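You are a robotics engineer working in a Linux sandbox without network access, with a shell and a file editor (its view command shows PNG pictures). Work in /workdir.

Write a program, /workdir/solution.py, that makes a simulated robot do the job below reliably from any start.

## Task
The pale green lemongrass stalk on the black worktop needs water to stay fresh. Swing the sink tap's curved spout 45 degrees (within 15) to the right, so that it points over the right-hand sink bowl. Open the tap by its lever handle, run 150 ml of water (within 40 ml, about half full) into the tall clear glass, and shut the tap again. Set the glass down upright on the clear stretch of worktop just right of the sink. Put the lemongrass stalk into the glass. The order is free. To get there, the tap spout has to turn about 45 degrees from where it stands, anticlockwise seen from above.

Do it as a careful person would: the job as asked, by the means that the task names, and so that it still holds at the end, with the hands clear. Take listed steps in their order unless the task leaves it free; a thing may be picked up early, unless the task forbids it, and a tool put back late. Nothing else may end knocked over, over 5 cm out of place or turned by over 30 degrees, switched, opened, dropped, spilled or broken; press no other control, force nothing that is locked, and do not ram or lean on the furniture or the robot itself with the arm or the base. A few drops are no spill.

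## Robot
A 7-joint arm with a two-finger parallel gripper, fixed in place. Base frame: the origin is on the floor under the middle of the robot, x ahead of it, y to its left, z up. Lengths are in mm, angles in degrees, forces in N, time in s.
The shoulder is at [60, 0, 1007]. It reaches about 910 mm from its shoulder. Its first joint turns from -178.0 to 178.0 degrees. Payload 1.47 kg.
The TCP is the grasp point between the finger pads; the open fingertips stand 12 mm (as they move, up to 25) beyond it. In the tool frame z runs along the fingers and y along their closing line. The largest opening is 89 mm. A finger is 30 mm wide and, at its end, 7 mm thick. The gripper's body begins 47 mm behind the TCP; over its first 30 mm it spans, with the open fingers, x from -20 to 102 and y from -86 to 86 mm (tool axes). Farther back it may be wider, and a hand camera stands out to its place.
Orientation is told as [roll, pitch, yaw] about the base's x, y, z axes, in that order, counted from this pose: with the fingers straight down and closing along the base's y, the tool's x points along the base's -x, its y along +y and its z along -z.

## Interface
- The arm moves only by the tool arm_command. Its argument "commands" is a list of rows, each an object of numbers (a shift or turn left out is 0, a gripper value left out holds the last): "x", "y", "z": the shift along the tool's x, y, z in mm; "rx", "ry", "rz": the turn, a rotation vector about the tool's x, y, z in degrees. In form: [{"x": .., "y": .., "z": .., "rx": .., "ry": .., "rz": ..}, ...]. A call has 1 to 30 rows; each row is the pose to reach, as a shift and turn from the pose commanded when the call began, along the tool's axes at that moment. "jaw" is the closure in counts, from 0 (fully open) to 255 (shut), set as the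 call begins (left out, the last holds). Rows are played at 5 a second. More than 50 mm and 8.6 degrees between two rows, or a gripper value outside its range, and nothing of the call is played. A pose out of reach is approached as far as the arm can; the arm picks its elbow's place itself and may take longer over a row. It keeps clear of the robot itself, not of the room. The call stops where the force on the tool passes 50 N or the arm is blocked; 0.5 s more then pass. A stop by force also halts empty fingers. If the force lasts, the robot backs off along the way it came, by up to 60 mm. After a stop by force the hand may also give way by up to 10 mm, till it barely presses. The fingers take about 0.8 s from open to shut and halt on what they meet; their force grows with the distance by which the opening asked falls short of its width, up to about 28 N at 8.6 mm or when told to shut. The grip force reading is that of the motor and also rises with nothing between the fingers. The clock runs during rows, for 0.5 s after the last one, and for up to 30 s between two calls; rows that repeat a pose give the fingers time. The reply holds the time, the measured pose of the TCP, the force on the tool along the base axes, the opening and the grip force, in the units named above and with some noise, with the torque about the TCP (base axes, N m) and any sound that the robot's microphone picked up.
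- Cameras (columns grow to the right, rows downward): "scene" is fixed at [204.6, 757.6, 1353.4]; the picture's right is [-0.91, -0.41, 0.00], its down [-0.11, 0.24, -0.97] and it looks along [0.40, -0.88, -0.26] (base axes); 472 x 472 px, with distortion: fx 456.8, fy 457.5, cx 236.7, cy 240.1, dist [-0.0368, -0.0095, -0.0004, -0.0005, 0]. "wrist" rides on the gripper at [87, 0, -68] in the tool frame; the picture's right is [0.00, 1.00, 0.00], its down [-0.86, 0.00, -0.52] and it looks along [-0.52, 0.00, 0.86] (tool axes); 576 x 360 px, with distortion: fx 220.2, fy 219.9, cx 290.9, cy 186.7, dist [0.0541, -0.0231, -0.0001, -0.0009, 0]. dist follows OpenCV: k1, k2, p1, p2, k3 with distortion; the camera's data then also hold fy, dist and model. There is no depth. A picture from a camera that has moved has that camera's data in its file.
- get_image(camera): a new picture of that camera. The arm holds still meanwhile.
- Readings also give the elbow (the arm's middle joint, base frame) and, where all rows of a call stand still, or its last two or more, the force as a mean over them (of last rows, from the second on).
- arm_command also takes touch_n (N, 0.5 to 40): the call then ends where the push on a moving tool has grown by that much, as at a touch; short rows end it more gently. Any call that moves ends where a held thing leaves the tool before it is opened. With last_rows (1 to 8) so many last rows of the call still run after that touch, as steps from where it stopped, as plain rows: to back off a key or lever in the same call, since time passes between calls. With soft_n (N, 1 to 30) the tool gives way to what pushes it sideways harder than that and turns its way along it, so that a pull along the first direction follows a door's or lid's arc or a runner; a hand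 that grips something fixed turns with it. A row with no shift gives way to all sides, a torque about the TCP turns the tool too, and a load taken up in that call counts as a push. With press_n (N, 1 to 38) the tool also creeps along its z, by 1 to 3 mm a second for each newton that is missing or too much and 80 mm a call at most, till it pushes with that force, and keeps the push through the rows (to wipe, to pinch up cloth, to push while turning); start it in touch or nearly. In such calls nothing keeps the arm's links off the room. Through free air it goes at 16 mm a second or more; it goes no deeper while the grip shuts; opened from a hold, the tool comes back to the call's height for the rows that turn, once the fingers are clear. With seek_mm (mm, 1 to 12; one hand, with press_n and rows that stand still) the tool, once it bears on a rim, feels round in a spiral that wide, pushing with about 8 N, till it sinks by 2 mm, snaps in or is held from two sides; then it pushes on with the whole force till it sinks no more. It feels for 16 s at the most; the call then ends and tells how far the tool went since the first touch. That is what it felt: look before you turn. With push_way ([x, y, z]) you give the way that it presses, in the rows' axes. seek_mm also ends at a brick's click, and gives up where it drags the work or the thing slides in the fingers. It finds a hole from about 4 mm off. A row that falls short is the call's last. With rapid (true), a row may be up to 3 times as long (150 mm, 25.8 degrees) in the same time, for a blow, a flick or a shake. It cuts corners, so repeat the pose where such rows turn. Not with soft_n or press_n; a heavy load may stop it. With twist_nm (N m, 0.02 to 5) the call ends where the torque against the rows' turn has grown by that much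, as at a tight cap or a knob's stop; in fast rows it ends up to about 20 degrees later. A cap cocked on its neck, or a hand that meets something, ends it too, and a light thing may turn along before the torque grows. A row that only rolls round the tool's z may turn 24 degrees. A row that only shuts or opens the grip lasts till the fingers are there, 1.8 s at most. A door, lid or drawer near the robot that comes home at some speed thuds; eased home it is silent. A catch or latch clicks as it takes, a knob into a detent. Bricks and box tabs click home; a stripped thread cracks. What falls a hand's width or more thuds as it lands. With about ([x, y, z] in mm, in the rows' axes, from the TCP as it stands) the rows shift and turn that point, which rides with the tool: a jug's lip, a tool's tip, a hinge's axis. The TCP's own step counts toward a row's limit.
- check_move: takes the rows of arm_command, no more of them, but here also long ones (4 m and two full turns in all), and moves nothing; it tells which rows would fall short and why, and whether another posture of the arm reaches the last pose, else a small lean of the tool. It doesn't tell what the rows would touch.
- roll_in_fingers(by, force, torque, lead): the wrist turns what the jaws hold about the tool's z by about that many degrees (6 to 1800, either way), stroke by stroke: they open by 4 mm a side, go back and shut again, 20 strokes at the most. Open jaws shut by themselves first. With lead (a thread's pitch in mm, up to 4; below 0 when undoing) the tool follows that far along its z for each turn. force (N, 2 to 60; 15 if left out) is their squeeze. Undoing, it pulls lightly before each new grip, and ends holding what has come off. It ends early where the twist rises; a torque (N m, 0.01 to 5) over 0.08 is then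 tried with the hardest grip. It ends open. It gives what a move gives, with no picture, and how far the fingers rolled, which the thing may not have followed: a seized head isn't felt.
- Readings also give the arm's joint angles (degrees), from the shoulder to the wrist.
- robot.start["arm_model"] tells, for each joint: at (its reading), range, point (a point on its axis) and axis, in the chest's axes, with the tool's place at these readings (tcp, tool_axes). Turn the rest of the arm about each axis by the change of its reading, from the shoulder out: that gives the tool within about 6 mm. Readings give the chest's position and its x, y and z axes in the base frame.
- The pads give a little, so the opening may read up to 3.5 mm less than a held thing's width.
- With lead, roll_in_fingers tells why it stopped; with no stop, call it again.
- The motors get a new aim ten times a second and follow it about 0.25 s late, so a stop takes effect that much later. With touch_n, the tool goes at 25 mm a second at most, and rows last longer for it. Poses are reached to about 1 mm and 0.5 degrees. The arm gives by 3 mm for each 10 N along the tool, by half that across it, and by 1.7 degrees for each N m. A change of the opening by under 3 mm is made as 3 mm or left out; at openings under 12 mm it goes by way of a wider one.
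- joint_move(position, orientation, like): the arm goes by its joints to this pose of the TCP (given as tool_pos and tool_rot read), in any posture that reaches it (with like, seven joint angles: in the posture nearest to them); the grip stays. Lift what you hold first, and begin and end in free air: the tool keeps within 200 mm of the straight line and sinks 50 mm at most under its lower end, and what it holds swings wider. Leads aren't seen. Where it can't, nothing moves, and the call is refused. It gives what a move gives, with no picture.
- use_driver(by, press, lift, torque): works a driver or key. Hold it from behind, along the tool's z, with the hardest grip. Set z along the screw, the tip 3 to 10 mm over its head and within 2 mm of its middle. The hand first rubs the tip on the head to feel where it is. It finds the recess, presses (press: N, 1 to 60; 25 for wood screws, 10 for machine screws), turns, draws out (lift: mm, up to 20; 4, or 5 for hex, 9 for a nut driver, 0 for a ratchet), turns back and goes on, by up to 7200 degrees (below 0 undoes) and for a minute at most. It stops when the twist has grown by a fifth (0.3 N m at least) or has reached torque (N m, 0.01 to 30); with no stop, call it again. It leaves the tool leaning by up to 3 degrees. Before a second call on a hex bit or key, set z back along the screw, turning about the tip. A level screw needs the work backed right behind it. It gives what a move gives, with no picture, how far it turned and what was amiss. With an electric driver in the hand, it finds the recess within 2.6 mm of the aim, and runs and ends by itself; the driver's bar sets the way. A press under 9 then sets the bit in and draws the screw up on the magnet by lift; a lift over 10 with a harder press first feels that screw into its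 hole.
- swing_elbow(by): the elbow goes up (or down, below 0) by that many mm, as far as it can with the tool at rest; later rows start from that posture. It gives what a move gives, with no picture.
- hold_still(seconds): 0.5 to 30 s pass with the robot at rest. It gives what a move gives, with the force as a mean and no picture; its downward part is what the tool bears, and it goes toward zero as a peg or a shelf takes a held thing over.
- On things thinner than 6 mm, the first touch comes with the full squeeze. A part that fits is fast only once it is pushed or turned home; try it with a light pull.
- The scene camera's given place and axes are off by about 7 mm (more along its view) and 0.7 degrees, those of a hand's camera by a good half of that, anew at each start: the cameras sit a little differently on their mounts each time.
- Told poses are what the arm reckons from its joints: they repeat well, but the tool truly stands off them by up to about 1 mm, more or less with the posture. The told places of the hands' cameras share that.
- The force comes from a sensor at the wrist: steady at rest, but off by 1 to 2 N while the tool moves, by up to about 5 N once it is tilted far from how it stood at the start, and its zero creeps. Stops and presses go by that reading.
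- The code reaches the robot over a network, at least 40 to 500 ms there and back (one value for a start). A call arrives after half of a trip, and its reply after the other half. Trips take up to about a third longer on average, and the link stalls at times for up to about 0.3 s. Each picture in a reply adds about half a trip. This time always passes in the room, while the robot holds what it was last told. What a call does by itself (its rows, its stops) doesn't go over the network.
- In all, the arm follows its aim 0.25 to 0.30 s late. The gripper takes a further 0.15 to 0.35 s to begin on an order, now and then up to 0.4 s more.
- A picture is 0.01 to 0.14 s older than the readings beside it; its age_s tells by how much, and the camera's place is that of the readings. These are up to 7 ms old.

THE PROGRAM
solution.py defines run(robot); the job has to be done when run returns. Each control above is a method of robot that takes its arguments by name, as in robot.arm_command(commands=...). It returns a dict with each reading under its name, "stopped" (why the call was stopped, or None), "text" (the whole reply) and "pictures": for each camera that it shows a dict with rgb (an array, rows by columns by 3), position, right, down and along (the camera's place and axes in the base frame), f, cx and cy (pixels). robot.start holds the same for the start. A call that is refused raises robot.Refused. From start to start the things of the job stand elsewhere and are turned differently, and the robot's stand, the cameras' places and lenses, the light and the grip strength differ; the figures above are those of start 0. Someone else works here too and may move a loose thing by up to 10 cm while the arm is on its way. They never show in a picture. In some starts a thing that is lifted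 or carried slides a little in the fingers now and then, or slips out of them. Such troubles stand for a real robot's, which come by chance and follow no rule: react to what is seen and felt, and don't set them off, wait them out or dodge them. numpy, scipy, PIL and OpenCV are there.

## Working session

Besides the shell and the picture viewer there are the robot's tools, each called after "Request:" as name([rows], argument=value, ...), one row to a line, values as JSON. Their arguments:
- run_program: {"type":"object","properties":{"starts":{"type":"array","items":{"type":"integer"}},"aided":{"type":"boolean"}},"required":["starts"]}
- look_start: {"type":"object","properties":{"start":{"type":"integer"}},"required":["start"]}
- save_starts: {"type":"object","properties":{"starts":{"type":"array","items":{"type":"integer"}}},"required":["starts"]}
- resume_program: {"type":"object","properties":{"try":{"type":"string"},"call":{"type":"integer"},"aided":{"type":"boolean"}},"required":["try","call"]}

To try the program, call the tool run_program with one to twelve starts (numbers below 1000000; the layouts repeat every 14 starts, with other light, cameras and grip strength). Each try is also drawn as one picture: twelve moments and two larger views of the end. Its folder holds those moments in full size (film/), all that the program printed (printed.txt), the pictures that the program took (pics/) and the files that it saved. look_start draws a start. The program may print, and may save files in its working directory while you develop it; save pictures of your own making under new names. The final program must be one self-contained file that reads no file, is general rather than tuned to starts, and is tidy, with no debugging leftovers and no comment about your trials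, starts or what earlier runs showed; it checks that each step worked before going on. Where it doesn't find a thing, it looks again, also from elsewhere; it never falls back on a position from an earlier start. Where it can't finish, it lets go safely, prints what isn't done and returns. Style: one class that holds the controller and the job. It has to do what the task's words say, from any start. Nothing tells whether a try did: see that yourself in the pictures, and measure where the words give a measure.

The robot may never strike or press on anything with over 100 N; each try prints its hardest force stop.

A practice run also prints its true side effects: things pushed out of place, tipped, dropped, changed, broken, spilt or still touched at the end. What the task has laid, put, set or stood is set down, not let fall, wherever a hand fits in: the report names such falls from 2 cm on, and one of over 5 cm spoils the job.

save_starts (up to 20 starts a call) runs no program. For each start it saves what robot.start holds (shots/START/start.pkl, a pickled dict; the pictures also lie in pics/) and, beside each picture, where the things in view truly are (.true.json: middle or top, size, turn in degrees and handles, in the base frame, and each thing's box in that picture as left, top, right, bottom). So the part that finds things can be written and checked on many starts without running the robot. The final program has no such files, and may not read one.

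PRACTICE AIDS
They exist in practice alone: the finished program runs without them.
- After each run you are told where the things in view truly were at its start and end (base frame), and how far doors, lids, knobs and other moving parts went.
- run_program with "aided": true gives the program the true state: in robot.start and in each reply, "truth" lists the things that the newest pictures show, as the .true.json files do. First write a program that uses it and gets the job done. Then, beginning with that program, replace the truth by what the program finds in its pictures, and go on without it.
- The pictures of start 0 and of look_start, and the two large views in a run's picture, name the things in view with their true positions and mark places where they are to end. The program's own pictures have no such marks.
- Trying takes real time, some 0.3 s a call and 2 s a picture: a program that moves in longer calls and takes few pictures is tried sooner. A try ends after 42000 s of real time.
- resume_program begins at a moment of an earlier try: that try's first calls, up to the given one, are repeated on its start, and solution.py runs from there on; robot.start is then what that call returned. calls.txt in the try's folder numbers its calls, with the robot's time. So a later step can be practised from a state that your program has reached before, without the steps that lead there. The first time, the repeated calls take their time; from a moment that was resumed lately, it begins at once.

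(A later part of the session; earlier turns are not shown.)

```bash
cd /workdir && wc -l dev/main.py && sed -n 1,420p dev/main.py
```

```text
1190 dev/main.py
"""Swing the tap's spout, half fill the glass, set it on the worktop and stand the lemongrass in it.

Lengths are in mm, angles in degrees, forces in N. The hand is posed by its TCP, a heading (the side its
camera is on, seen from above), a tilt (how far the fingers lean that way from straight down) and a roll
(how far they lean to the left of it).
"""
import collections
import itertools

import cv2
import numpy as np
from scipy import ndimage, optimize, stats
from scipy.spatial import cKDTree
from scipy.spatial.transform import Rotation

UP = np.array([0.0, 0.0, 1.0])
TOOL_DOWN = np.diag([-1.0, 1.0, -1.0])

# The arm and the hand.
SHOULDER = np.array([60.0, 0.0, 1007.0])
WRIST_BEHIND, WRIST_ASIDE, WRIST_REACH = 247.0, 76.0, 640.0
WRIST_TURN = 167.0
OPEN, JAW_COUNTS = 88.8, 2.85
ROW, SETTLED = 0.2, 0.36

# The sink unit, measured from the tap's axis: x toward the wall, y to the left.
WORKTOP_Z, BOWL_Z = 870.0, 700.0
SINK_X, SINK_Y, SINK_Z = (-459.4, 49.2), (-540.0, 376.0), 871.3
BOWL_X, BOWL_Y = (-420.0, -50.0), (-500.0, -90.0)
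WORKTOP_FRONT, WORKTOP_BACK = -530.0, 125.0
STRETCH_MIDDLE, STRETCH_HALF = (-310.0, -732.0), (140.0, 110.0)
SPOUT_RADIUS, SPOUT_GRIP_Z, SPOUT_WIDTH = 190.0, 1110.0, 26.0
LEVER_Y, LEVER_AXIS_Z, LEVER_GRIP, LEVER_ARM, LEVER_WIDTH = -65.0, 922.0, 78.0, 88.0, 12.0
FLOW_PER_DEGREE, LEVER_PLAY = 2.0, 3.0

# The glass (its bright rings as radius and height) and the stalk.
GLASS_HEIGHT, GLASS_RADIUS, GLASS_FLOOR = 125.0, 36.0, 12.0
GLASS_WEIGHT, WEIGHT_PER_ML = 2.25, 0.00981
GLASS_RINGS = ((34.8, 123.7), (27.8, 10.5))
WALL_HEIGHTS = np.arange(GLASS_FLOOR, GLASS_HEIGHT - 5)
WALL_RADII = np.interp(WALL_HEIGHTS, (GLASS_FLOOR, GLASS_HEIGHT), (26.5, 33.7))
STALK_LENGTH, STALK_WIDTH = 220.0, 13.0
STALK_OPENING, STALK_SQUEEZE, STALK_DEPTH = 36.0, 8.0, 21.0
SAG_UNSEEN = 0.0

# The job.
SPOUT_GOAL, LEVER_GOAL, WATER_GOAL, WATER_LEAST = 50.0, 14.0, 150.0, 115.0
GLASS, STALK = "the glass", "the lemongrass"
TRIES = 6
GLASS_GRIP, GLASS_SQUEEZE, GLASS_LIFT = GLASS_HEIGHT - 20.0, 55.0, 35.0
GLASS_TILTS, STALK_ELEVATION, STALK_OVER_GLASS = (30.0, 40.0, 50.0), 76.0, 160.0
STALK_GRIPS, STALK_TILTS, STALK_LEANS = (152.0, 140.0, 170.0, 190.0), (0.0, -12.0, -25.0, 12.0), (0.0, 7.0, 14.0)
TRAVEL_Z, CARRY_Z = 1120.0, WORKTOP_Z + GLASS_GRIP + GLASS_LIFT
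BOWL_FRONT, BOWL_ENTRY, BOWL_HEADING = (-345.0, -230.0), (-258.0, -284.0), 52.0
SINK_VIEWS = (((430.0, 60.0, 1200.0), 5.0, 42.0), ((380.0, -150.0, 1220.0), 0.0, 40.0),
              ((380.0, 250.0, 1220.0), 0.0, 40.0))
WORKTOP_VIEWS = ((-330.0, -600.0, -30.0), (-300.0, -800.0, -40.0), (-470.0, -770.0, -75.0), (-470.0, -640.0, -45.0))


class Trouble(Exception):
    """A step did not work."""


def level(heading):
    """The level unit vector of a heading."""
    a = np.radians(heading)
    return np.stack([np.cos(a), np.sin(a), 0.0 * a], -1)


def at_height(point, z):
    return np.array([point[0], point[1], z], float)


def bearing(point):
    """The heading from the shoulder to a point."""
    return float(np.degrees(np.arctan2(point[1] - SHOULDER[1], point[0] - SHOULDER[0])))


def wrap(angle):
    return (angle + 180.0) % 360.0 - 180.0


def apart(a, b):
    """The level distance between points."""
    return np.linalg.norm((np.asarray(a) - b)[..., :2], axis=-1)


def tool_axes(heading, tilt, roll=0.0):
    """The tool's x, y and z as columns."""
    turn = Rotation.from_euler("yxz", [tilt, -roll, heading + 180.0], degrees=True)
    return turn.as_matrix() @ TOOL_DOWN


def reachable(point, *angles, spare=0.0):
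    fingers = tool_axes(*angles)[:, 2]
    arm = point - WRIST_BEHIND * fingers - SHOULDER
    along = arm @ fingers
    return np.hypot(np.linalg.norm(arm - along * fingers) - WRIST_ASIDE, along) < WRIST_REACH - spare


def within_reach(point, *angles):
    """The point, drawn in toward the shoulder as far as is needed to reach it."""
    point = np.array(point, float)
    for _ in range(100):
        if reachable(point, *angles, spare=12.0):
            break
        point = point - 4.0 * level(bearing(point))
    return point


def fingertip(opening):
    """How far the fingertips stand beyond the TCP."""
    return 24.5 - 13.0 * (opening / OPEN) ** 2.4


def hand_points(opening):
    """Points on the outside of the fingers, the gripper, its camera and the wrist, in the tool frame."""
    half = opening / 2
    knuckle = 52.0 + 0.77 * half
    boxes = [((-15, 15), (-half - 14, half + 14), (-25, 0, fingertip(opening))),
             ((-7, 7), (-knuckle, knuckle), (-65, -45)),
             ((-26, 0, 26), (-50, 0, 50), (-50, -100)),
             ((-58,), (-20, 20), (-85, -125)),
             ((60, 85, 110), (-22, 22), (-68, -105)),
             ((-40, 0, 40), (-42, 0, 42), (-150, -200, -250))]
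    return np.array([p for box in boxes for p in itertools.product(*box)], float)


def sample(image, pixels):
    """An image's values at pixel places of any shape."""
    flat = np.clip(pixels, -9, 9999).reshape(-1, 2).astype(np.float32)
    count = len(flat)
    flat = np.resize(flat, (-(-count // 1024), 1024, 2))
    values = cv2.remap(image, flat, None, cv2.INTER_LINEAR, borderMode=cv2.BORDER_CONSTANT)
    return values.reshape(-1, *image.shape[2:])[:count].reshape(pixels.shape[:-1] + image.shape[2:])


def plane(middle, half, step, z):
    """A square grid of points at a height."""
    ticks = np.arange(-half, half + step / 2, step)
    x, y = np.meshgrid(middle[0] + ticks, middle[1] + ticks, indexing="ij")
    return np.stack([x, y, np.full_like(x, z)], -1)


class LemongrassJob:
    """The controller and the job."""

    def __init__(self, robot):
        self.robot = robot
        self.reading = robot.start
        self.pos, self.axes = self.measured()
        self.heading, self.tilt, self.roll = bearing(self.pos) - robot.start["joint angles"][6], 0.0, 0.0
        self.mount = np.zeros(6)
        self.balance = np.ones(3, np.float32)
        self.sink = None
        self.view = None
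        self.views = []
        self.clutter = None
        self.glass = None
        self.glass_tilt = GLASS_TILTS[0]
        self.stalk = None
        self.held = None
        self.squeeze = 0.0
        self.spout = 0.0
        self.spout_swung = False
        self.dry_wall = None
        self.water = 0.0
        self.poured = 0.0
        self.flow = 0.0
        self.lag = 0.0
        self.tap_open = False
        self.stalk_stands = False

    # ------------------------------------------------------------------ seeing

    def picture(self, shot):
        """A wrist picture with its camera, the tool's pose and a mask of what the hand does not hide."""
        tcp, tool = self.measured()
        view = {"rgb": np.asarray(shot["rgb"], np.float32), "origin": np.array(shot["position"], float),
                "axes": np.array([shot["right"], shot["down"], shot["along"]], float),
                "focal": np.array([shot["f"], shot.get("fy", shot["f"])]), "centre": np.array([shot["cx"], shot["cy"]]),
                "dist": np.array(shot.get("dist", np.zeros(5)), float),
                "tcp": tcp, "tool": tool, "opening": self.reading["gripper_width"]}
        view["grey"] = view["rgb"].mean(2)
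        self.mask_hand(view)
        return view

    def look(self):
        self.view = self.picture(self.robot.get_image(camera="wrist")["pictures"]["wrist"])
        return self.view

    def mask_hand(self, view, margin=2.0):
        half, tip = view["opening"] / 2, fingertip(view["opening"]) + margin
        parts = []
        for side in (-1, 1):
            finger = itertools.product((-16, 16), (side * (half - margin), side * (half + 12 + margin)), (tip, -25))
            knuckle = itertools.product((-16, 16), (side * (half - 12), side * (half + 45)), (-20, -45))
            parts += [np.array(list(part), float) @ view["tool"].T for part in (finger, knuckle)]
        if self.held == GLASS:
            ring = (GLASS_RADIUS + margin) * level(np.arange(0.0, 360.0, 20.0))
            parts.append(np.vstack([ring + (GLASS_HEIGHT - GLASS_GRIP) * UP, ring - GLASS_GRIP * UP]))
        view["clear"] = np.ones(view["grey"].shape, np.float32)
        for part in parts:
            corners = self.project(view, view["tcp"] + part)
            cv2.fillConvexPoly(view["clear"], cv2.convexHull(corners.astype(np.int32)), 0.0)

    def project(self, view, points, mount=None):
        """Pixel places of points, seen by the camera as it truly sits on its mount."""
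        mount = self.mount if mount is None else mount
        origin = view["origin"] + mount[:3] @ view["axes"]
        axes = Rotation.from_rotvec(mount[3:], degrees=True).as_matrix().T @ view["axes"]
        seen = (points - origin) @ axes.T
        depth = np.maximum(seen[..., 2], 1.0)
        x, y = seen[..., 0] / depth, seen[..., 1] / depth
        k1, k2, p1, p2, k3 = view["dist"]
        r2 = np.minimum(x * x + y * y, 2.6)
        bend = 1 + r2 * (k1 + r2 * (k2 + r2 * k3))
        bent = np.stack([x * bend + p2 * r2 + 2 * x * (p1 * y + p2 * x) * (r2 < 2.6),
                         y * bend + p1 * r2 + 2 * y * (p1 * y + p2 * x) * (r2 < 2.6)], -1)
        return bent * view["focal"] + view["centre"]

    def colours(self, view, points):
        """White-balanced colours at points, and whether the picture shows each."""
        pixels = self.project(view, points)
        return sample(view["rgb"], pixels) * self.balance, sample(view["clear"], pixels) > 0.99

    def place(self, x, y, z, sink=None):
        """Base-frame points from places measured along the sink unit."""
        sink = self.sink if sink is None else sink
        x, y, z = np.broadcast_arrays(x, y, z)
        return (np.array([sink[0], sink[1], 0.0]) + x[..., None] * level(sink[2])
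                + y[..., None] * level(sink[2] + 90) + z[..., None] * UP)

    def along_sink(self, points):
        """The x and y of base-frame points along the sink unit."""
        offset = points - at_height(self.sink, 0.0)
        return offset @ level(self.sink[2]), offset @ level(self.sink[2] + 90)

    def sink_edges(self, sink):
        """Points on the sink's outline, the edges' directions, and the ways to their bright side."""
        xs, ys = np.linspace(SINK_X[0] + 35, SINK_X[1] - 35, 24), np.linspace(SINK_Y[0] + 35, SINK_Y[1] - 35, 36)
        sides = [(SINK_X[0], ys, 0), (SINK_X[1], ys, 180), (xs, SINK_Y[0], 90), (xs, SINK_Y[1], 270)]
        points = [self.place(x, y, SINK_Z, sink) for x, y, _ in sides]
        inward = np.concatenate([np.tile(level(sink[2] + side[2]), (len(p), 1)) for side, p in zip(sides, points)])
        return np.concatenate(points), np.cross(inward, UP), inward

    @staticmethod
    def finger_edges(view):
        """The same for the outline of the open fingers."""
        inner = view["opening"] / 2
        edges = []
        for side in (-1, 1):
            edges += [((15.1, side * (inner + y), 10.8), (0, 1, 0), (0, 0, 1)) for y in np.linspace(3, 6, 5)]
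            edges += [((x, side * inner, 10.9), (1, 0, 0), (0, -side, 0)) for x in np.linspace(-11, 11, 8)]
            edges += [((-14.2, side * inner, z), (0, 0, 1), (0, -side, 0)) for z in np.linspace(-16, 7, 8)]
            edges += [((15.1, side * (inner + 7.3), z), (0, 0, 1), (0, side, 0)) for z in np.linspace(-3, 9, 8)]
        points, along, bright = np.array(edges, float).transpose(1, 0, 2) @ view["tool"].T
        return points + view["tcp"], along, bright

    def match_edges(self, view, edges, span):
        """For each point of an outline: whether a dark-to-bright step is near it, its pixel, and its normal."""
        points, along, bright = edges
        pixels = self.project(view, points)
        tangent = self.project(view, points + along) - pixels
        normal = tangent[:, ::-1] * [1, -1] / (np.linalg.norm(tangent, axis=1, keepdims=True) + 1e-9)
        normal *= np.sign(((self.project(view, points + bright) - pixels) * normal).sum(1, keepdims=True))
        steps = np.arange(-span, span + 0.01, 0.25)
        trials = pixels[:, None] + steps[:, None] * normal[:, None]
        rise = sample(view["grey"], trials + normal[:, None]) - sample(view["grey"], trials - normal[:, None])
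        rise = ndimage.gaussian_filter1d(rise, 2, axis=1)
        best = rise.argmax(1)
        inside = ((pixels > span + 2) & (pixels < np.array(view["grey"].shape[::-1]) - span - 3)).all(1)
        found = inside & (rise.max(1) > 15) & (best > 0) & (best < len(steps) - 1)
        return found, trials[np.arange(len(best)), best], normal

    def calibrate_on_fingers(self):
        """A first guess of the camera's shift on its mount, from where the dark fingers show."""
        ticks = np.arange(-16.0, 16.1, 2.0)
        shifts = np.array(list(itertools.product(ticks, repeat=3)))
        score = 0.0
        for view in self.views:
            points, _, bright = self.finger_edges(view)
            moved = points - (shifts @ view["axes"])[:, None]
            outside, inside = (sample(view["grey"], self.project(view, moved + gap * bright, np.zeros(6)))
                               for gap in (1.5, -1.5))
            score = score + np.clip(outside - inside, -60, 150).mean(1)
        self.mount = np.r_[shifts[score.argmax()], 0.0, 0.0, 0.0]
        for view in self.views:
            self.mask_hand(view)

    def search_sink(self):
        """The rough place and turn of the sink, whose steel outline is bright on the black worktop."""
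        step, best = 5.0, (0.0, None)
        for turn in np.arange(-12.0, 12.1, 1.5):
            x, y = np.meshgrid(np.arange(-50, 1300, step), np.arange(-900, 1100, step), indexing="ij")
            grid = self.place(x, y, SINK_Z, (0.0, 0.0, turn))
            length, width = round((SINK_X[1] - SINK_X[0]) / step), round((SINK_Y[1] - SINK_Y[0]) / step)
            score = 0.0
            for view in self.views:
                rgb, shown = self.colours(view, grid)
                light = np.log(rgb.mean(2) + 10)
                for axis, (size, other) in enumerate(((length, width), (width, length))):
                    rise = np.clip(np.roll(light, -2, axis) - np.roll(light, 2, axis), -0.7, 0.7)
                    rise = rise * np.roll(shown, -2, axis) * np.roll(shown, 2, axis)
                    side = ndimage.uniform_filter1d(rise, other, 1 - axis, mode="constant", origin=-(other // 2))
                    score = score + other * (side - np.roll(side, -size, axis))
            score = score[:-length, :-width] / (1.4 * (length + width) * len(self.views))
            i, j = np.unravel_index(score.argmax(), score.shape)
            if score[i, j] > best[0]:
                tap = self.place(x[i, j] - SINK_X[0], y[i, j] - SINK_Y[0], 0.0, (0.0, 0.0, turn))
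                best = (score[i, j], np.array([tap[0], tap[1], turn]))
        return best[1] if best[0] > 0.25 else None

    def fit_sink(self):
        """Fit the sink's place and the camera's mount together; tells whether the outline truly fits."""
        fingers = [self.finger_edges(view) for view in self.views]
        for span in (7.0, 4.0, 2.5, 2.5):
            marks = []
            for view, finger in zip(self.views, fingers):
                outline = self.sink_edges(self.sink)
                found, pixels, normal = self.match_edges(view, outline, span)
                found &= sample(view["clear"], self.project(view, outline[0])) > 0.99
                marks.append((view, None, found, pixels, normal))
                marks.append((view, finger[0], *self.match_edges(view, finger, span)))

            def misfit(guess):
                outline, errors = self.sink_edges(guess[6:])[0], []
                for view, points, found, pixels, normal in marks:
                    shown = self.project(view, outline if points is None else points, guess[:6])
                    errors.append(((shown - pixels) * normal).sum(1)[found])
                return np.concatenate(errors + [guess[:6] * [0.1, 0.1, 0.1, 1.5, 1.5, 1.5]])

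            fit = optimize.least_squares(misfit, np.r_[self.mount, self.sink], loss="cauchy", f_scale=0.7)
            self.mount, self.sink = fit.x[:6], fit.x[6:]
        for view in self.views:
            self.mask_hand(view)
        steel = [self.colours(view, self.place(-12.0, np.linspace(-400, -130, 40), SINK_Z)) for view in self.views]
        steel = np.concatenate([rgb[shown] for rgb, shown in steel]) / self.balance
        if len(steel):
            tint = np.median(steel / steel.mean(1, keepdims=True).clip(1), axis=0)
            self.balance = (1 / tint).astype(np.float32)
        matched = sum(found.sum() for _, points, found, _, _ in marks if points is None)
        return matched > 80 and np.median(np.abs(fit.fun)) < 0.8

    def ring_scores(self, view, centres, radius):
        """How well a thin pale ring shows round each centre (0 to 1), and how much of it is in sight."""
        spokes = level(np.arange(0.0, 360.0, 10.0))
        gap = 2.0 + 1.6 * np.linalg.norm(centres.reshape(-1, 3).mean(0) - view["origin"]) / view["focal"][0]
        ring, shown = self.colours(view, centres[..., None, :] + radius * spokes)
        contrast = np.inf
        for side in (-gap, gap):
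            beside, also = self.colours(view, centres[..., None, :] + (radius + side) * spokes)
            step = ring - beside
            contrast = np.minimum(contrast, np.abs(step.mean(-1)) + 1.5 * np.abs(step[..., 1] - step[..., 0]))
            shown &= also
        pale = (ring[..., 1] > 70) & (ring[..., 1] > 1.02 * ring[..., 0]) & (ring[..., 2] > 0.85 * ring[..., 1])
        score = (np.tanh(contrast / 40) * pale * shown).sum(-1) / np.maximum(shown.sum(-1), len(spokes) / 2)
        return score, shown.mean(-1)

    def glass_scores(self, views, feet):
        total, weight = 0.0, 0.0
        for view in views:
            for (radius, height), share in zip(GLASS_RINGS, (1.0, 0.4)):
                score, shown = self.ring_scores(view, feet + height * UP, radius)
                total, weight = total + share * score, weight + share * (shown > 0.3)
        return total / np.maximum(weight, 1.0)

    def find_glass(self, views, near, spread):
        """The foot of the upright glass within spread of a place, or None."""
        feet = plane(near, spread, 3.0, near[2])
        rough = 0.0
        for view in views:
            rgb, shown = self.colours(view, plane(near, spread + 45, 3.0, near[2] + GLASS_RINGS[0][1]))
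            green = rgb[..., 1] + 2 * (rgb[..., 1] - rgb[..., 0]).clip(-30, 30)
            ridge = np.clip(green - ndimage.median_filter(green, 7), -10, 40) * shown
            ring = np.abs(np.linalg.norm(plane((0, 0), 45, 3.0, 0.0), axis=-1) - GLASS_RINGS[0][0]) < 2.0
            rough = rough + cv2.matchTemplate(ridge.astype(np.float32), ring.astype(np.float32), cv2.TM_CCORR)
        peaks = np.argwhere(rough == ndimage.maximum_filter(rough, 7))
        peaks = peaks[np.argsort(-rough[tuple(peaks.T)])[:10]]
        best, foot = 0.0, None
        for peak in peaks:
            guess = feet[tuple(peak)]
            for half, step in ((4.5, 1.5), (1.5, 0.5)):
                trials = plane(guess, half, step, near[2]).reshape(-1, 3)
                scores = self.glass_scores(views, trials)
                guess = trials[scores.argmax()]
            if scores.max() > best:
                best, foot = scores.max(), guess
        return foot if best > 0.4 else None

    def wall_colours(self, view):
        """The logarithm of the colours on the glass's inner wall as seen from above, by height and angle."""
        side = np.degrees(np.arctan2(*(self.glass - view["origin"])[1::-1]))
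        wall = WALL_HEIGHTS[:, None, None] * UP + WALL_RADII[:, None, None] * level(side + np.linspace(-60, 60, 49))
        return np.log(self.colours(view, self.glass + wall)[0] + 12)

    def water_seen(self, view):
        """The ml in the glass, by the highest level edge that the dry wall did not show."""
        change = self.wall_colours(view) - self.dry_wall
        change += 2 * (change - change.mean(-1, keepdims=True))
        edge = np.median(np.linalg.norm(ndimage.gaussian_filter(change, (2, 2, 0), order=(1, 0, 0)), axis=-1), axis=1)
        edge *= (WALL_HEIGHTS > 35) & (WALL_HEIGHTS < GLASS_HEIGHT - 8)
        lines = np.flatnonzero((edge == ndimage.maximum_filter1d(edge, 5)) & (edge > max(0.016, 0.6 * edge.max())))
        return float(np.pi * (WALL_RADII[:lines.max(initial=0)] ** 2).sum() / 1000)

    @staticmethod
    def lime(rgb):
        """How strongly colours are the stalk's pale yellow-green."""
        red, green, blue = np.moveaxis(rgb, -1, 0)
        pale = (green > 100) & (red > 0.85 * green) & (blue < 0.98 * green)
        return ((green - blue) + 2 * (green - red)).clip(0) * pale

    def stalk_evidence(self, rgb, gap):
        """How well a line of that colour shows along the first axis (0 to 1), against places a gap beside it."""
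        lime = self.lime(rgb)
        return np.clip((lime - np.maximum(np.roll(lime, gap, 1), np.roll(lime, -gap, 1))) / 20, 0, 1)

    def find_stalk(self, view, near, spread):
        """The thick and the thin end of the stalk where it lies on the worktop, or None."""
        step = 2.5
```

```bash
cd /workdir && sed -n 420,830p dev/main.py
```

```text
        step = 2.5
        middle = at_height(near, WORKTOP_Z + STALK_WIDTH / 2)
        rgb, shown = self.colours(view, plane(middle, spread, step, middle[2]))
        rgb, centre = rgb * shown[..., None], (len(rgb) - 1) / 2
        square = plane((0.0, 0.0), centre, 1.0, 0.0)
        best = (0.0, None, None)
        for turn in np.arange(0.0, 180.0, 2.5):
            grid = square[..., :1] * level(turn) + square[..., 1:2] * level(turn + 90)
            evidence = self.stalk_evidence(sample(rgb, centre + grid[..., 1::-1]), 5)
            score = cv2.blur(evidence, (3, round(STALK_LENGTH / step)), borderType=cv2.BORDER_CONSTANT)
            peak = np.unravel_index(score.argmax(), score.shape)
            if score[peak] > best[0]:
                best = (score[peak], middle + step * grid[peak], level(turn))
        return self.measure_stalk(view, *best[1:]) if best[0] > 0.3 else None

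    def measure_stalk(self, view, middle, way):
        """The stalk's ends along a line, thick end first, if a stalk of the right length lies there."""
        along, across = np.arange(-STALK_LENGTH, STALK_LENGTH, 1.0), np.arange(-18.0, 18.1, 0.25)
        aside = np.cross(UP, way)
        rgb, shown = self.colours(view, middle + along[:, None, None] * way + across[:, None] * aside)
        core = np.abs(across) < 4.1
        seen = shown[:, core].all(1)
        on = (self.stalk_evidence(ndimage.gaussian_filter(rgb, (1, 4, 0)), 48)[:, core].max(1) > 0.6) & seen
        runs, count = ndimage.label(ndimage.binary_closing(on | ~seen, np.ones(25)))
        if not count:
            return None
        rows = np.flatnonzero(on & (runs == 1 + np.argmax(ndimage.sum(on, runs, range(1, count + 1)))))
        if len(rows) < 100:
            return None
        tips, camera = along[rows[[0, -1]]], view["origin"] - middle
        tips = tips + np.array([0.5, -0.5]) * STALK_WIDTH * np.abs(tips - camera @ way) / camera[2]
        free = np.array([seen[rows[0] - 6:rows[0]].all(), seen[rows[-1]:rows[-1] + 6].all()])
        if not free.any() or np.ptp(tips) > STALK_LENGTH + 20 or (free.all() and np.ptp(tips) < STALK_LENGTH - 25):
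            return None
        halves = np.array([-0.5, 0.5]) * STALK_LENGTH
        stations = (tips - halves)[free].mean() + halves
        body = rows[6:-6]
        green = rgb[body, :, 1]
        plain = shown[body].all(1) & (green[:, np.abs(across) > 14].max(1) < 0.5 * green[:, core].mean(1))
        rise = ndimage.gaussian_filter1d(np.where(plain[:, None], green, self.lime(rgb[body])), 3.0, axis=1, order=1)
        left, right = across[rise.argmax(1)], across[rise.argmin(1)]
        use = plain if plain.sum() > 50 and np.ptp(along[body][plain]) > 110 else np.ones(len(body), bool)
        taper = stats.theilslopes((right - left)[use], along[body][use])[0]
        line = stats.theilslopes((right + left)[use] / 2, along[body][use], method="joint")
        ends = middle + stations[:, None] * way + (line[1] + line[0] * stations)[:, None] * aside
        return ends[::-1] if taper > 0 else ends

    def stalk_in_glass(self, view):
        """Whether a picture shows the stalk leaning from the glass's floor against its rim, on any side."""
        sides = level(np.arange(0.0, 360.0, 4.0))[:, None]
        shares = np.linspace(0.6, 1.6, 30)[:, None]
        best = 0.0
        for start in (-20.0, -10.0, 0.0):
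            foot, rim = start * sides + GLASS_FLOOR * UP, 27.0 * sides + GLASS_HEIGHT * UP
            rgb, shown = self.colours(view, self.glass + foot + shares * (rim - foot))
            best = max(best, ((self.lime(rgb) > 12) & shown).mean(1).max())
        return best > 0.7

    def stalk_sag(self, view, grip):
        """By how many degrees the held stalk's long end has sagged in the fingers, from where a picture shows it."""
        sags = np.arange(0.0, 40.0)
        turns = np.radians(sags - grip["angles"][1] - SAG_UNSEEN)[:, None]
        x, _, z = view["tool"].T
        ends = view["tcp"] + STALK_DEPTH * z + grip["length"] * (np.sin(turns) * z - np.cos(turns) * x)
        covered = ndimage.binary_opening(self.lime(self.colours(view, ends)[0]) > 8, np.ones(3))
        inside = self.project(view, ends)[:, 1] < len(view["rgb"]) - 2
        return sags[covered.argmax()] if covered.argmax() > inside.argmax() else 0.0

    def map_clutter(self):
        """Points that things on the worktop may fill: those that no picture shows bare black worktop behind."""
        x, y, z = np.meshgrid(np.arange(WORKTOP_FRONT + 10, WORKTOP_BACK - 15, 10.0),
                              np.arange(SINK_Y[0] - 640, SINK_Y[0], 10.0),
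                              np.arange(WORKTOP_Z + 30, WORKTOP_Z + 215, 12.0), indexing="ij")
        points = self.place(x, y, z)
        bare, covered = np.zeros(x.shape, bool), np.zeros(x.shape, int)
        for view in self.views:
            rgb, shown = self.colours(view, points)
            rays = points - view["origin"]
            behind_x, behind_y = self.along_sink(points + rays * (WORKTOP_Z - z[..., None]) / rays[..., 2:])
            shown &= (behind_x > WORKTOP_FRONT + 5) & (behind_y < SINK_Y[0] - 5)
            light = rgb.max(-1)
            dark = (light < 0.45 * np.percentile(view["grey"], 92)) & (light - rgb.min(-1) < 14 + 0.2 * light)
            bare |= shown & dark
            covered += shown & ~dark
        filled = ndimage.binary_opening(~bare & (covered >= 2), np.ones((2, 2, 2)))
        labels, _ = ndimage.label(filled)
        standing = np.setdiff1d(labels[:, :, :3], np.r_[0, np.flatnonzero(np.bincount(labels.ravel()) < 400)])
        points = points[np.isin(labels, standing)]
        if self.glass is not None:
            points = points[np.linalg.norm((points - self.glass)[:, :2], axis=1) > GLASS_RADIUS + 10]
        wall = self.place(WORKTOP_BACK, *np.meshgrid(np.arange(-1200, 0, 10.0), np.arange(WORKTOP_Z + 10, 1400, 10.0)))
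        self.clutter = cKDTree(np.vstack([points, wall.reshape(-1, 3)]))

    # ------------------------------------------------------------------ moving

    def measured(self):
        """The TCP and the tool's axes as last read."""
        turn = Rotation.from_euler("xyz", self.reading["tool_rot"], degrees=True)
        return np.array(self.reading["tool_pos"], float), turn.as_matrix() @ TOOL_DOWN

    def play(self, poses, opening=None, touch=None, coupled=False):
        """Play (position, heading, tilt, roll) poses as one call; tells whether a touch ended it."""
        rows = []
        for pos, *angles in poses:
            turn = Rotation.from_matrix(self.axes.T @ tool_axes(*angles)).as_rotvec(degrees=True)
            shift = (pos - self.pos) @ self.axes
            rows.append(dict(zip(("x", "y", "z", "rx", "ry", "rz"), np.r_[shift, turn].tolist())))
        options = {} if touch is None else {"touch_n": touch}
        if opening is not None:
            options["jaw"] = round(min(255.0, (OPEN - opening) * JAW_COUNTS))
        self.reading = self.robot.arm_command(commands=rows, **options)
        self.track(poses, coupled and not self.reading["stopped"])
        touched = self.check_reply(touch)
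        if "out of reach" in self.reading["text"] and np.linalg.norm(self.measured()[0] - poses[-1][0]) > 6:
            raise Trouble("a pose was out of reach")
        return touched

    def check_reply(self, touch=None):
        """Make sure that what is held is still there and that nothing but a wanted touch stopped the arm."""
        stopped = self.reading["stopped"]
        if self.held and stopped and "left the tool" in stopped:
            self.reading = self.robot.hold_still(seconds=1.0)
        if self.held and self.reading["gripper_width"] < self.squeeze + 1.5:
            name, self.held = self.held, None
            if name == GLASS:
                self.glass = None
            raise Trouble(f"{name} slipped out of the fingers")
        if stopped and not (touch and "as was asked" in stopped):
            raise Trouble(stopped)
        return bool(stopped)

    def track(self, poses, coupled=False):
        """Take up the pose that the arm has come to; a hand coupled to something stiff keeps the one commanded."""
        self.pos, self.heading, self.tilt, self.roll = poses[-1]
        if not coupled:
            self.pos, axes = self.measured()
            turns = [np.degrees(Rotation.from_matrix(axes.T @ tool_axes(*pose[1:])).magnitude()) for pose in poses]
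            self.heading, self.tilt, self.roll = poses[np.argmin(turns)][1:]
            if min(turns) > 1.5:
                tilt, roll, heading = Rotation.from_matrix(axes @ TOOL_DOWN).as_euler("yxz", degrees=True)
                self.heading, self.tilt, self.roll = self.heading + wrap(heading - 180.0 - self.heading), tilt, -roll
        self.axes = tool_axes(self.heading, self.tilt, self.roll)

    def pose_at(self, pos):
        """A pose with the hand turned as it is now."""
        return pos, self.heading, self.tilt, self.roll

    def rise(self, z, step=40.0):
        """Go up to a height, drawing in where the arm would not reach."""
        if self.pos[2] < z - 5:
            self.move(within_reach(*self.pose_at(at_height(self.pos, z))), step=step)

    def move(self, pos, heading=None, tilt=None, roll=None, step=40.0, opening=None, touch=None):
        """Go straight to a pose, easing in and out, by step mm a row; tells whether a touch ended it."""
        start = np.r_[self.pos, self.heading, self.tilt, self.roll]
        way = np.r_[pos, [old if new is None else new for old, new in zip(start[3:], (heading, tilt, roll))]] - start
        count = int(max(np.linalg.norm(way[:3]) / step, np.linalg.norm(way[3:]) / min(7.0, step / 5)))
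        count += 1 if touch else 3
        pace = np.ones(count) if touch else np.minimum(np.minimum(np.arange(1, count + 1), np.arange(count, 0, -1)), 3)
        poses = [(p[:3], *p[3:]) for p in start + np.outer(np.cumsum(pace) / pace.sum(), way)]
        return any(self.play(poses[first:first + 24], opening, touch) for first in range(0, count, 24))

    def travel(self, pos, heading, tilt, opening):
        """Take the empty hand to a pose, over the top of what stands on the worktop."""
        if apart(pos, self.pos) > 25 or abs(heading - self.heading) > 20:
            self.leave_bowl()
            self.rise(TRAVEL_Z)
            self.jump(within_reach(at_height(pos, max(pos[2], TRAVEL_Z)), heading, tilt), heading, tilt)
        if np.linalg.norm(pos - self.pos) > 2 or abs(opening - self.reading["gripper_width"]) > 3:
            self.move(pos, heading, tilt, 0.0, opening=opening)

    def jump(self, pos, heading, tilt):
        """Go to a pose in free air by the joints, into an upright posture; by way of an easier pose if need be."""
        for ease in (0.0, 1.0, 2.0):
            pose = (pos + 25 * ease * UP, heading, tilt - 12 * ease * (tilt > 40), 0.0)
            turn = Rotation.from_matrix(tool_axes(*pose[1:]) @ TOOL_DOWN).as_euler("xyz", degrees=True)
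            like = [bearing(pos), 0.0, 0.0, 110.0, 0.0, 70.0 - 1.3 * pose[2], bearing(pos) - heading]
            try:
                self.reading = self.robot.joint_move(position=pose[0].tolist(), orientation=turn.tolist(), like=like)
            except self.robot.Refused:
                continue
            self.track([pose])
            self.check_reply()
            break
        if ease:
            self.move(pos, heading, tilt, 0.0)

    def set_jaws(self, opening, coupled=False):
        """Drive the fingers to an opening; gives the width that they come to."""
        self.play([self.pose_at(self.pos)] * 4, opening, coupled=coupled)
        return self.reading["gripper_width"]

    def grip(self, name, width, squeeze=0.0):
        """Close on a thing, as far as the opening squeeze, and make sure that it is there."""
        before, self.squeeze = self.reading["gripper_width"], squeeze
        if not max(0.75 * width, squeeze + 2) < self.set_jaws(squeeze, coupled=True) < width + 4:
            self.set_jaws(before)
            raise Trouble(f"{name} is not between the fingers")
        return name

    def release(self, opening):
        self.held = None
        self.set_jaws(opening)

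    def load(self):
        """The weight on the hand; the reading settles anew at each stop, so it is the mean of several."""
        start, forces = self.pos, []
        for lift in (4.0, 0.0) * 4:
            self.play([self.pose_at(start + lift * UP)] * 4)
            forces.append(self.reading["mean force"][2])
        return -float(np.mean(forces))

    # ------------------------------------------------------------------ planning

    def room(self, points, glass=None):
        """How far the nearest of the points is from the clutter, and from a glass."""
        gap = self.clutter.query(points.reshape(-1, 3), distance_upper_bound=100)[0].min()
        return min(gap, 100.0 if glass is None else self.room_by_glass(points, glass))

    @staticmethod
    def room_by_glass(points, glass):
        beside, above = apart(points, glass) - GLASS_RADIUS, points[..., 2] - glass[2] - GLASS_HEIGHT
        return np.hypot(beside.clip(0), above.clip(0)).min()

    @staticmethod
    def hand_at(opening, pos, *angles):
        return pos + hand_points(opening) @ tool_axes(*angles).T

    def plan_glass_grip(self, foot, tilts):
        """The heading and tilt that hold a glass at a place on the worktop with most room to spare."""
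        grip, options = foot + GLASS_GRIP * UP, []
        for turn, tilt in itertools.product(np.arange(-60.0, 61.0, 15.0), tilts):
            heading = bearing(foot) + turn
            if reachable(grip + 70 * UP, heading, tilt):
                gap = self.room(self.hand_at(OPEN, grip, heading, tilt))
                options.append((min(gap, 35.0) - 0.1 * abs(turn) - 0.3 * (tilt - tilts[0]), heading, tilt))
        return max(options, default=None)

    def stalk_grips(self):
        """The ways to grip the lying stalk; the end that is to go into the glass lies behind the hand."""
        grips = []
        for (low, high), merit in ((self.stalk, 0.0), (self.stalk[::-1], -24.0)):
            way = (high - low) / STALK_LENGTH
            for length, tilt, lean in itertools.product(STALK_GRIPS, STALK_TILTS, STALK_LEANS):
                spot = low + length * way
                turn = wrap(np.degrees(np.arctan2(way[1], way[0])) - bearing(spot))
                angles = (bearing(spot) + np.clip(turn, -WRIST_TURN, WRIST_TURN), tilt, -lean * np.sign(turn))
                pos = spot - STALK_DEPTH * tool_axes(*angles)[:, 2] + (0.26 * abs(tilt) + 0.3 * lean) * UP
                if reachable(pos + 20 * UP, *angles):
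                    hand = np.vstack([self.hand_at(STALK_OPENING, pos + lift * UP, *angles) for lift in (0, 45, 90)])
                    cost = 0.1 * abs(length - STALK_GRIPS[0]) + 0.4 * abs(tilt) + 0.11 * lean ** 2
                    grips.append({"pos": pos, "angles": angles, "length": length, "hand": hand,
                                  "gap": self.room(hand), "merit": merit - cost})
        return grips

    @staticmethod
    def stalk_pose(grip, glass, heading, height, back=0.0):
        """The hand's pose with the held stalk's end at a height over the glass's floor, and back from its middle."""
        tilt, lean = STALK_ELEVATION + grip["angles"][1], np.radians(90.0 - STALK_ELEVATION)
        upward = np.sin(lean) * level(heading) + np.cos(lean) * UP
        tip = glass + (GLASS_FLOOR + height) * UP - back * level(heading)
        return tip + grip["length"] * upward - STALK_DEPTH * tool_axes(heading, tilt)[:, 2], heading, tilt

    def reaches_glass(self, grip, glass):
        """Whether the arm can hold the stalk over the glass with a grip."""
        return reachable(*self.stalk_pose(grip, glass, bearing(glass), STALK_OVER_GLASS))

    def plan_stalk_grip(self, grips, glass):
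        """The score of the best of the grips with the glass standing at a place, and that grip."""
        options = [(-200.0, None)]
        for grip in grips:
            gap = min(grip["gap"], self.room_by_glass(grip["hand"], glass))
            if gap >= 6:
                options.append((min(gap, 30.0) + grip["merit"] - 30 * (not self.reaches_glass(grip, glass)), grip))
        return max(options, key=lambda option: option[0])

    def plan_stand(self):
        """A place for the glass on the clear stretch that leaves room to pick the stalk up."""
        grips, options = self.stalk_grips(), []
        stalk = np.linspace(*self.stalk, 23)
        stalk = np.vstack([stalk, stalk - np.clip(apart(stalk[11], SHOULDER) - 620, 0, 70) * level(bearing(stalk[11]))])
        for dx, dy in itertools.product(*(np.linspace(10 - half, half - 10, 9) for half in STRETCH_HALF)):
            foot = self.place(STRETCH_MIDDLE[0] + dx, STRETCH_MIDDLE[1] + dy, WORKTOP_Z)
            gap = min(apart(stalk, foot).min(), self.room(foot + np.outer([40, 80, 120], UP))) - GLASS_RADIUS
            hold = self.plan_glass_grip(foot, [self.glass_tilt]) if gap > 20 else None
            if hold:
                score = hold[0] + self.plan_stalk_grip(grips, foot)[0] + 0.5 * min(gap, 50.0) - 0.06 * np.hypot(dx, dy)
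                score -= 0.2 * max(600.0 - apart(foot, SHOULDER), 0.0)
                options.append((score, hold[1], foot))
        if not options:
            raise Trouble("there is no room for the glass on the worktop")
        return max(options, key=lambda option: option[0])[1:]

    def plan_carry(self, foot, heading):
        """The (position, heading) stops that take the glass low from a place to the bowl, round what stands between."""
        first = np.r_[at_height(foot, CARRY_Z), heading]
        last = np.r_[self.place(*BOWL_ENTRY, CARRY_Z), self.sink[2] + BOWL_HEADING]
        options = []
        bends = [self.place(x, y, CARRY_Z) for x, y in itertools.product((-260, -330, -400), (-560, -640, -720))]
        for bend in [[]] + [[np.r_[pos, bearing(pos)]] for pos in bends]:
            stops = [first, *bend, last]
            cost = 60.0 * len(bend)
            for start, end in zip(stops, stops[1:]):
                way = np.linspace(start, end, 16)
                gaps = [min(self.room(self.hand_at(2 * GLASS_RADIUS, pose[:3], pose[3], self.glass_tilt)),
                            self.room(pose[:3] - np.outer([0, 50, 100], UP)) - GLASS_RADIUS) for pose in way]
                cost += apart(start, end) * (1 + 0.05 * np.mean(np.clip(25 - np.array(gaps), 0, None) ** 2))
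            options.append((cost, [(stop[:3], stop[3]) for stop in stops]))
        return min(options, key=lambda option: option[0])[1]

    # ------------------------------------------------------------------ finding

    def worktop_views(self, first=0, last=None):
        """Pictures of the worktop beside the sink, from one place after another."""
        for x, y, heading in WORKTOP_VIEWS[first:last]:
            heading += self.sink[2]
            self.travel(within_reach(self.place(x, y, 1200.0), heading, 38.0), heading, 38.0, OPEN)
            yield self.look()

    def survey(self):
        """Find the sink, calibrate the camera on it, and map the worktop."""
        self.views = self.views or [self.picture(self.robot.start["pictures"]["wrist"])]
        for pos, heading, tilt in SINK_VIEWS:
            self.jump(np.array(pos), heading, tilt)
            self.views.append(self.look())
            self.calibrate_on_fingers()
            self.sink = self.search_sink()
            if self.sink is not None and self.fit_sink():
                break
        else:
            self.sink = None
            raise Trouble("the sink was not found")
        views = list(self.worktop_views())
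        self.views += views
        self.fit_sink()
        self.glass = self.find_glass(views, self.place(*STRETCH_MIDDLE, WORKTOP_Z), 360)
        for view in views[::-1]:
            if self.stalk is None:
                self.stalk = self.find_stalk(view, self.place(*STRETCH_MIDDLE, WORKTOP_Z), 400)
        self.map_clutter()

    def locate_glass(self):
        """Look for the glass under the hand, on the worktop and in the bowl."""
        def views():
            yield self.look()
            yield from self.worktop_views(0, 2)
            self.enter_bowl(self.place(*BOWL_ENTRY, 900.0))
            yield self.look()
            yield from self.worktop_views(2)

        for view in views():
            if self.hand_in_bowl():
                self.glass = self.find_glass([view], self.place(np.mean(BOWL_X), np.mean(BOWL_Y), BOWL_Z), 180)
            else:
                self.glass = self.find_glass([view], self.place(*STRETCH_MIDDLE, WORKTOP_Z), 360)
            if self.glass is not None:
                return
        raise Trouble("the glass was not found standing")

    def locate_stalk(self):
        """Look for the stalk till two views agree that it stands in the glass, or on where it lies."""
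        standing, lying = 0, []
        for view in self.worktop_views():
            if self.glass_on_stretch():
                foot = self.find_glass([view], self.glass, 130)
                self.glass = self.glass if foot is None else foot
            if self.glass_on_stretch() and self.stalk_in_glass(view):
                standing += 1
                self.stalk_stands = standing == 2
            elif (ends := self.find_stalk(view, self.place(*STRETCH_MIDDLE, WORKTOP_Z), 400)) is not None:
                if any(apart(ends.mean(0), earlier.mean(0)) < 20 for earlier in lying):
                    self.stalk = ends
                lying.append(ends)
            if self.stalk_stands or self.stalk is not None:
                return
        if standing or not lying:
            raise Trouble("the lemongrass was not found")
        self.stalk = lying[-1]

    # ------------------------------------------------------------------ the tap

    def outlet(self, angle, z):
        """The point at a height on the line of the spout's outlet."""
        return self.place(*(-SPOUT_RADIUS * level(angle)[:2]), z)

    def under_outlet(self, z):
        """Where the glass catches the stream and still leaves the fingers room to the bowl's corner."""
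        return self.outlet(self.spout, z) - 11.0 * level(self.sink[2] + 56.0)

    def swing_spout(self):
        """Lead the spout round between the fingers, and feel that it is there at the start and the end."""
        def pose(angle):
            outlet = self.outlet(angle, SPOUT_GRIP_Z)
            return outlet, bearing(outlet), 65.0, 0.0

        pos, heading, tilt, _ = pose(self.spout)
        self.travel(pos - 90 * tool_axes(heading, tilt)[:, 2], heading, tilt, OPEN)
        self.move(pos - 45 * self.axes[:, 2])
        try:
            if self.move(pos, step=5.0, touch=8.0):
                raise Trouble("the hand met something on its way to the spout")
            self.grip("the spout", SPOUT_WIDTH)
            self.set_jaws(SPOUT_WIDTH + 8)
            try:
                self.play([pose(angle) for angle in np.linspace(self.spout, SPOUT_GOAL, 21)[1:]])
            finally:
                x, y = self.along_sink(self.pos)
                self.spout = float(np.degrees(np.arctan2(-y, -x)))
            self.grip("the spout", SPOUT_WIDTH)
            self.spout_swung = True
        finally:
```

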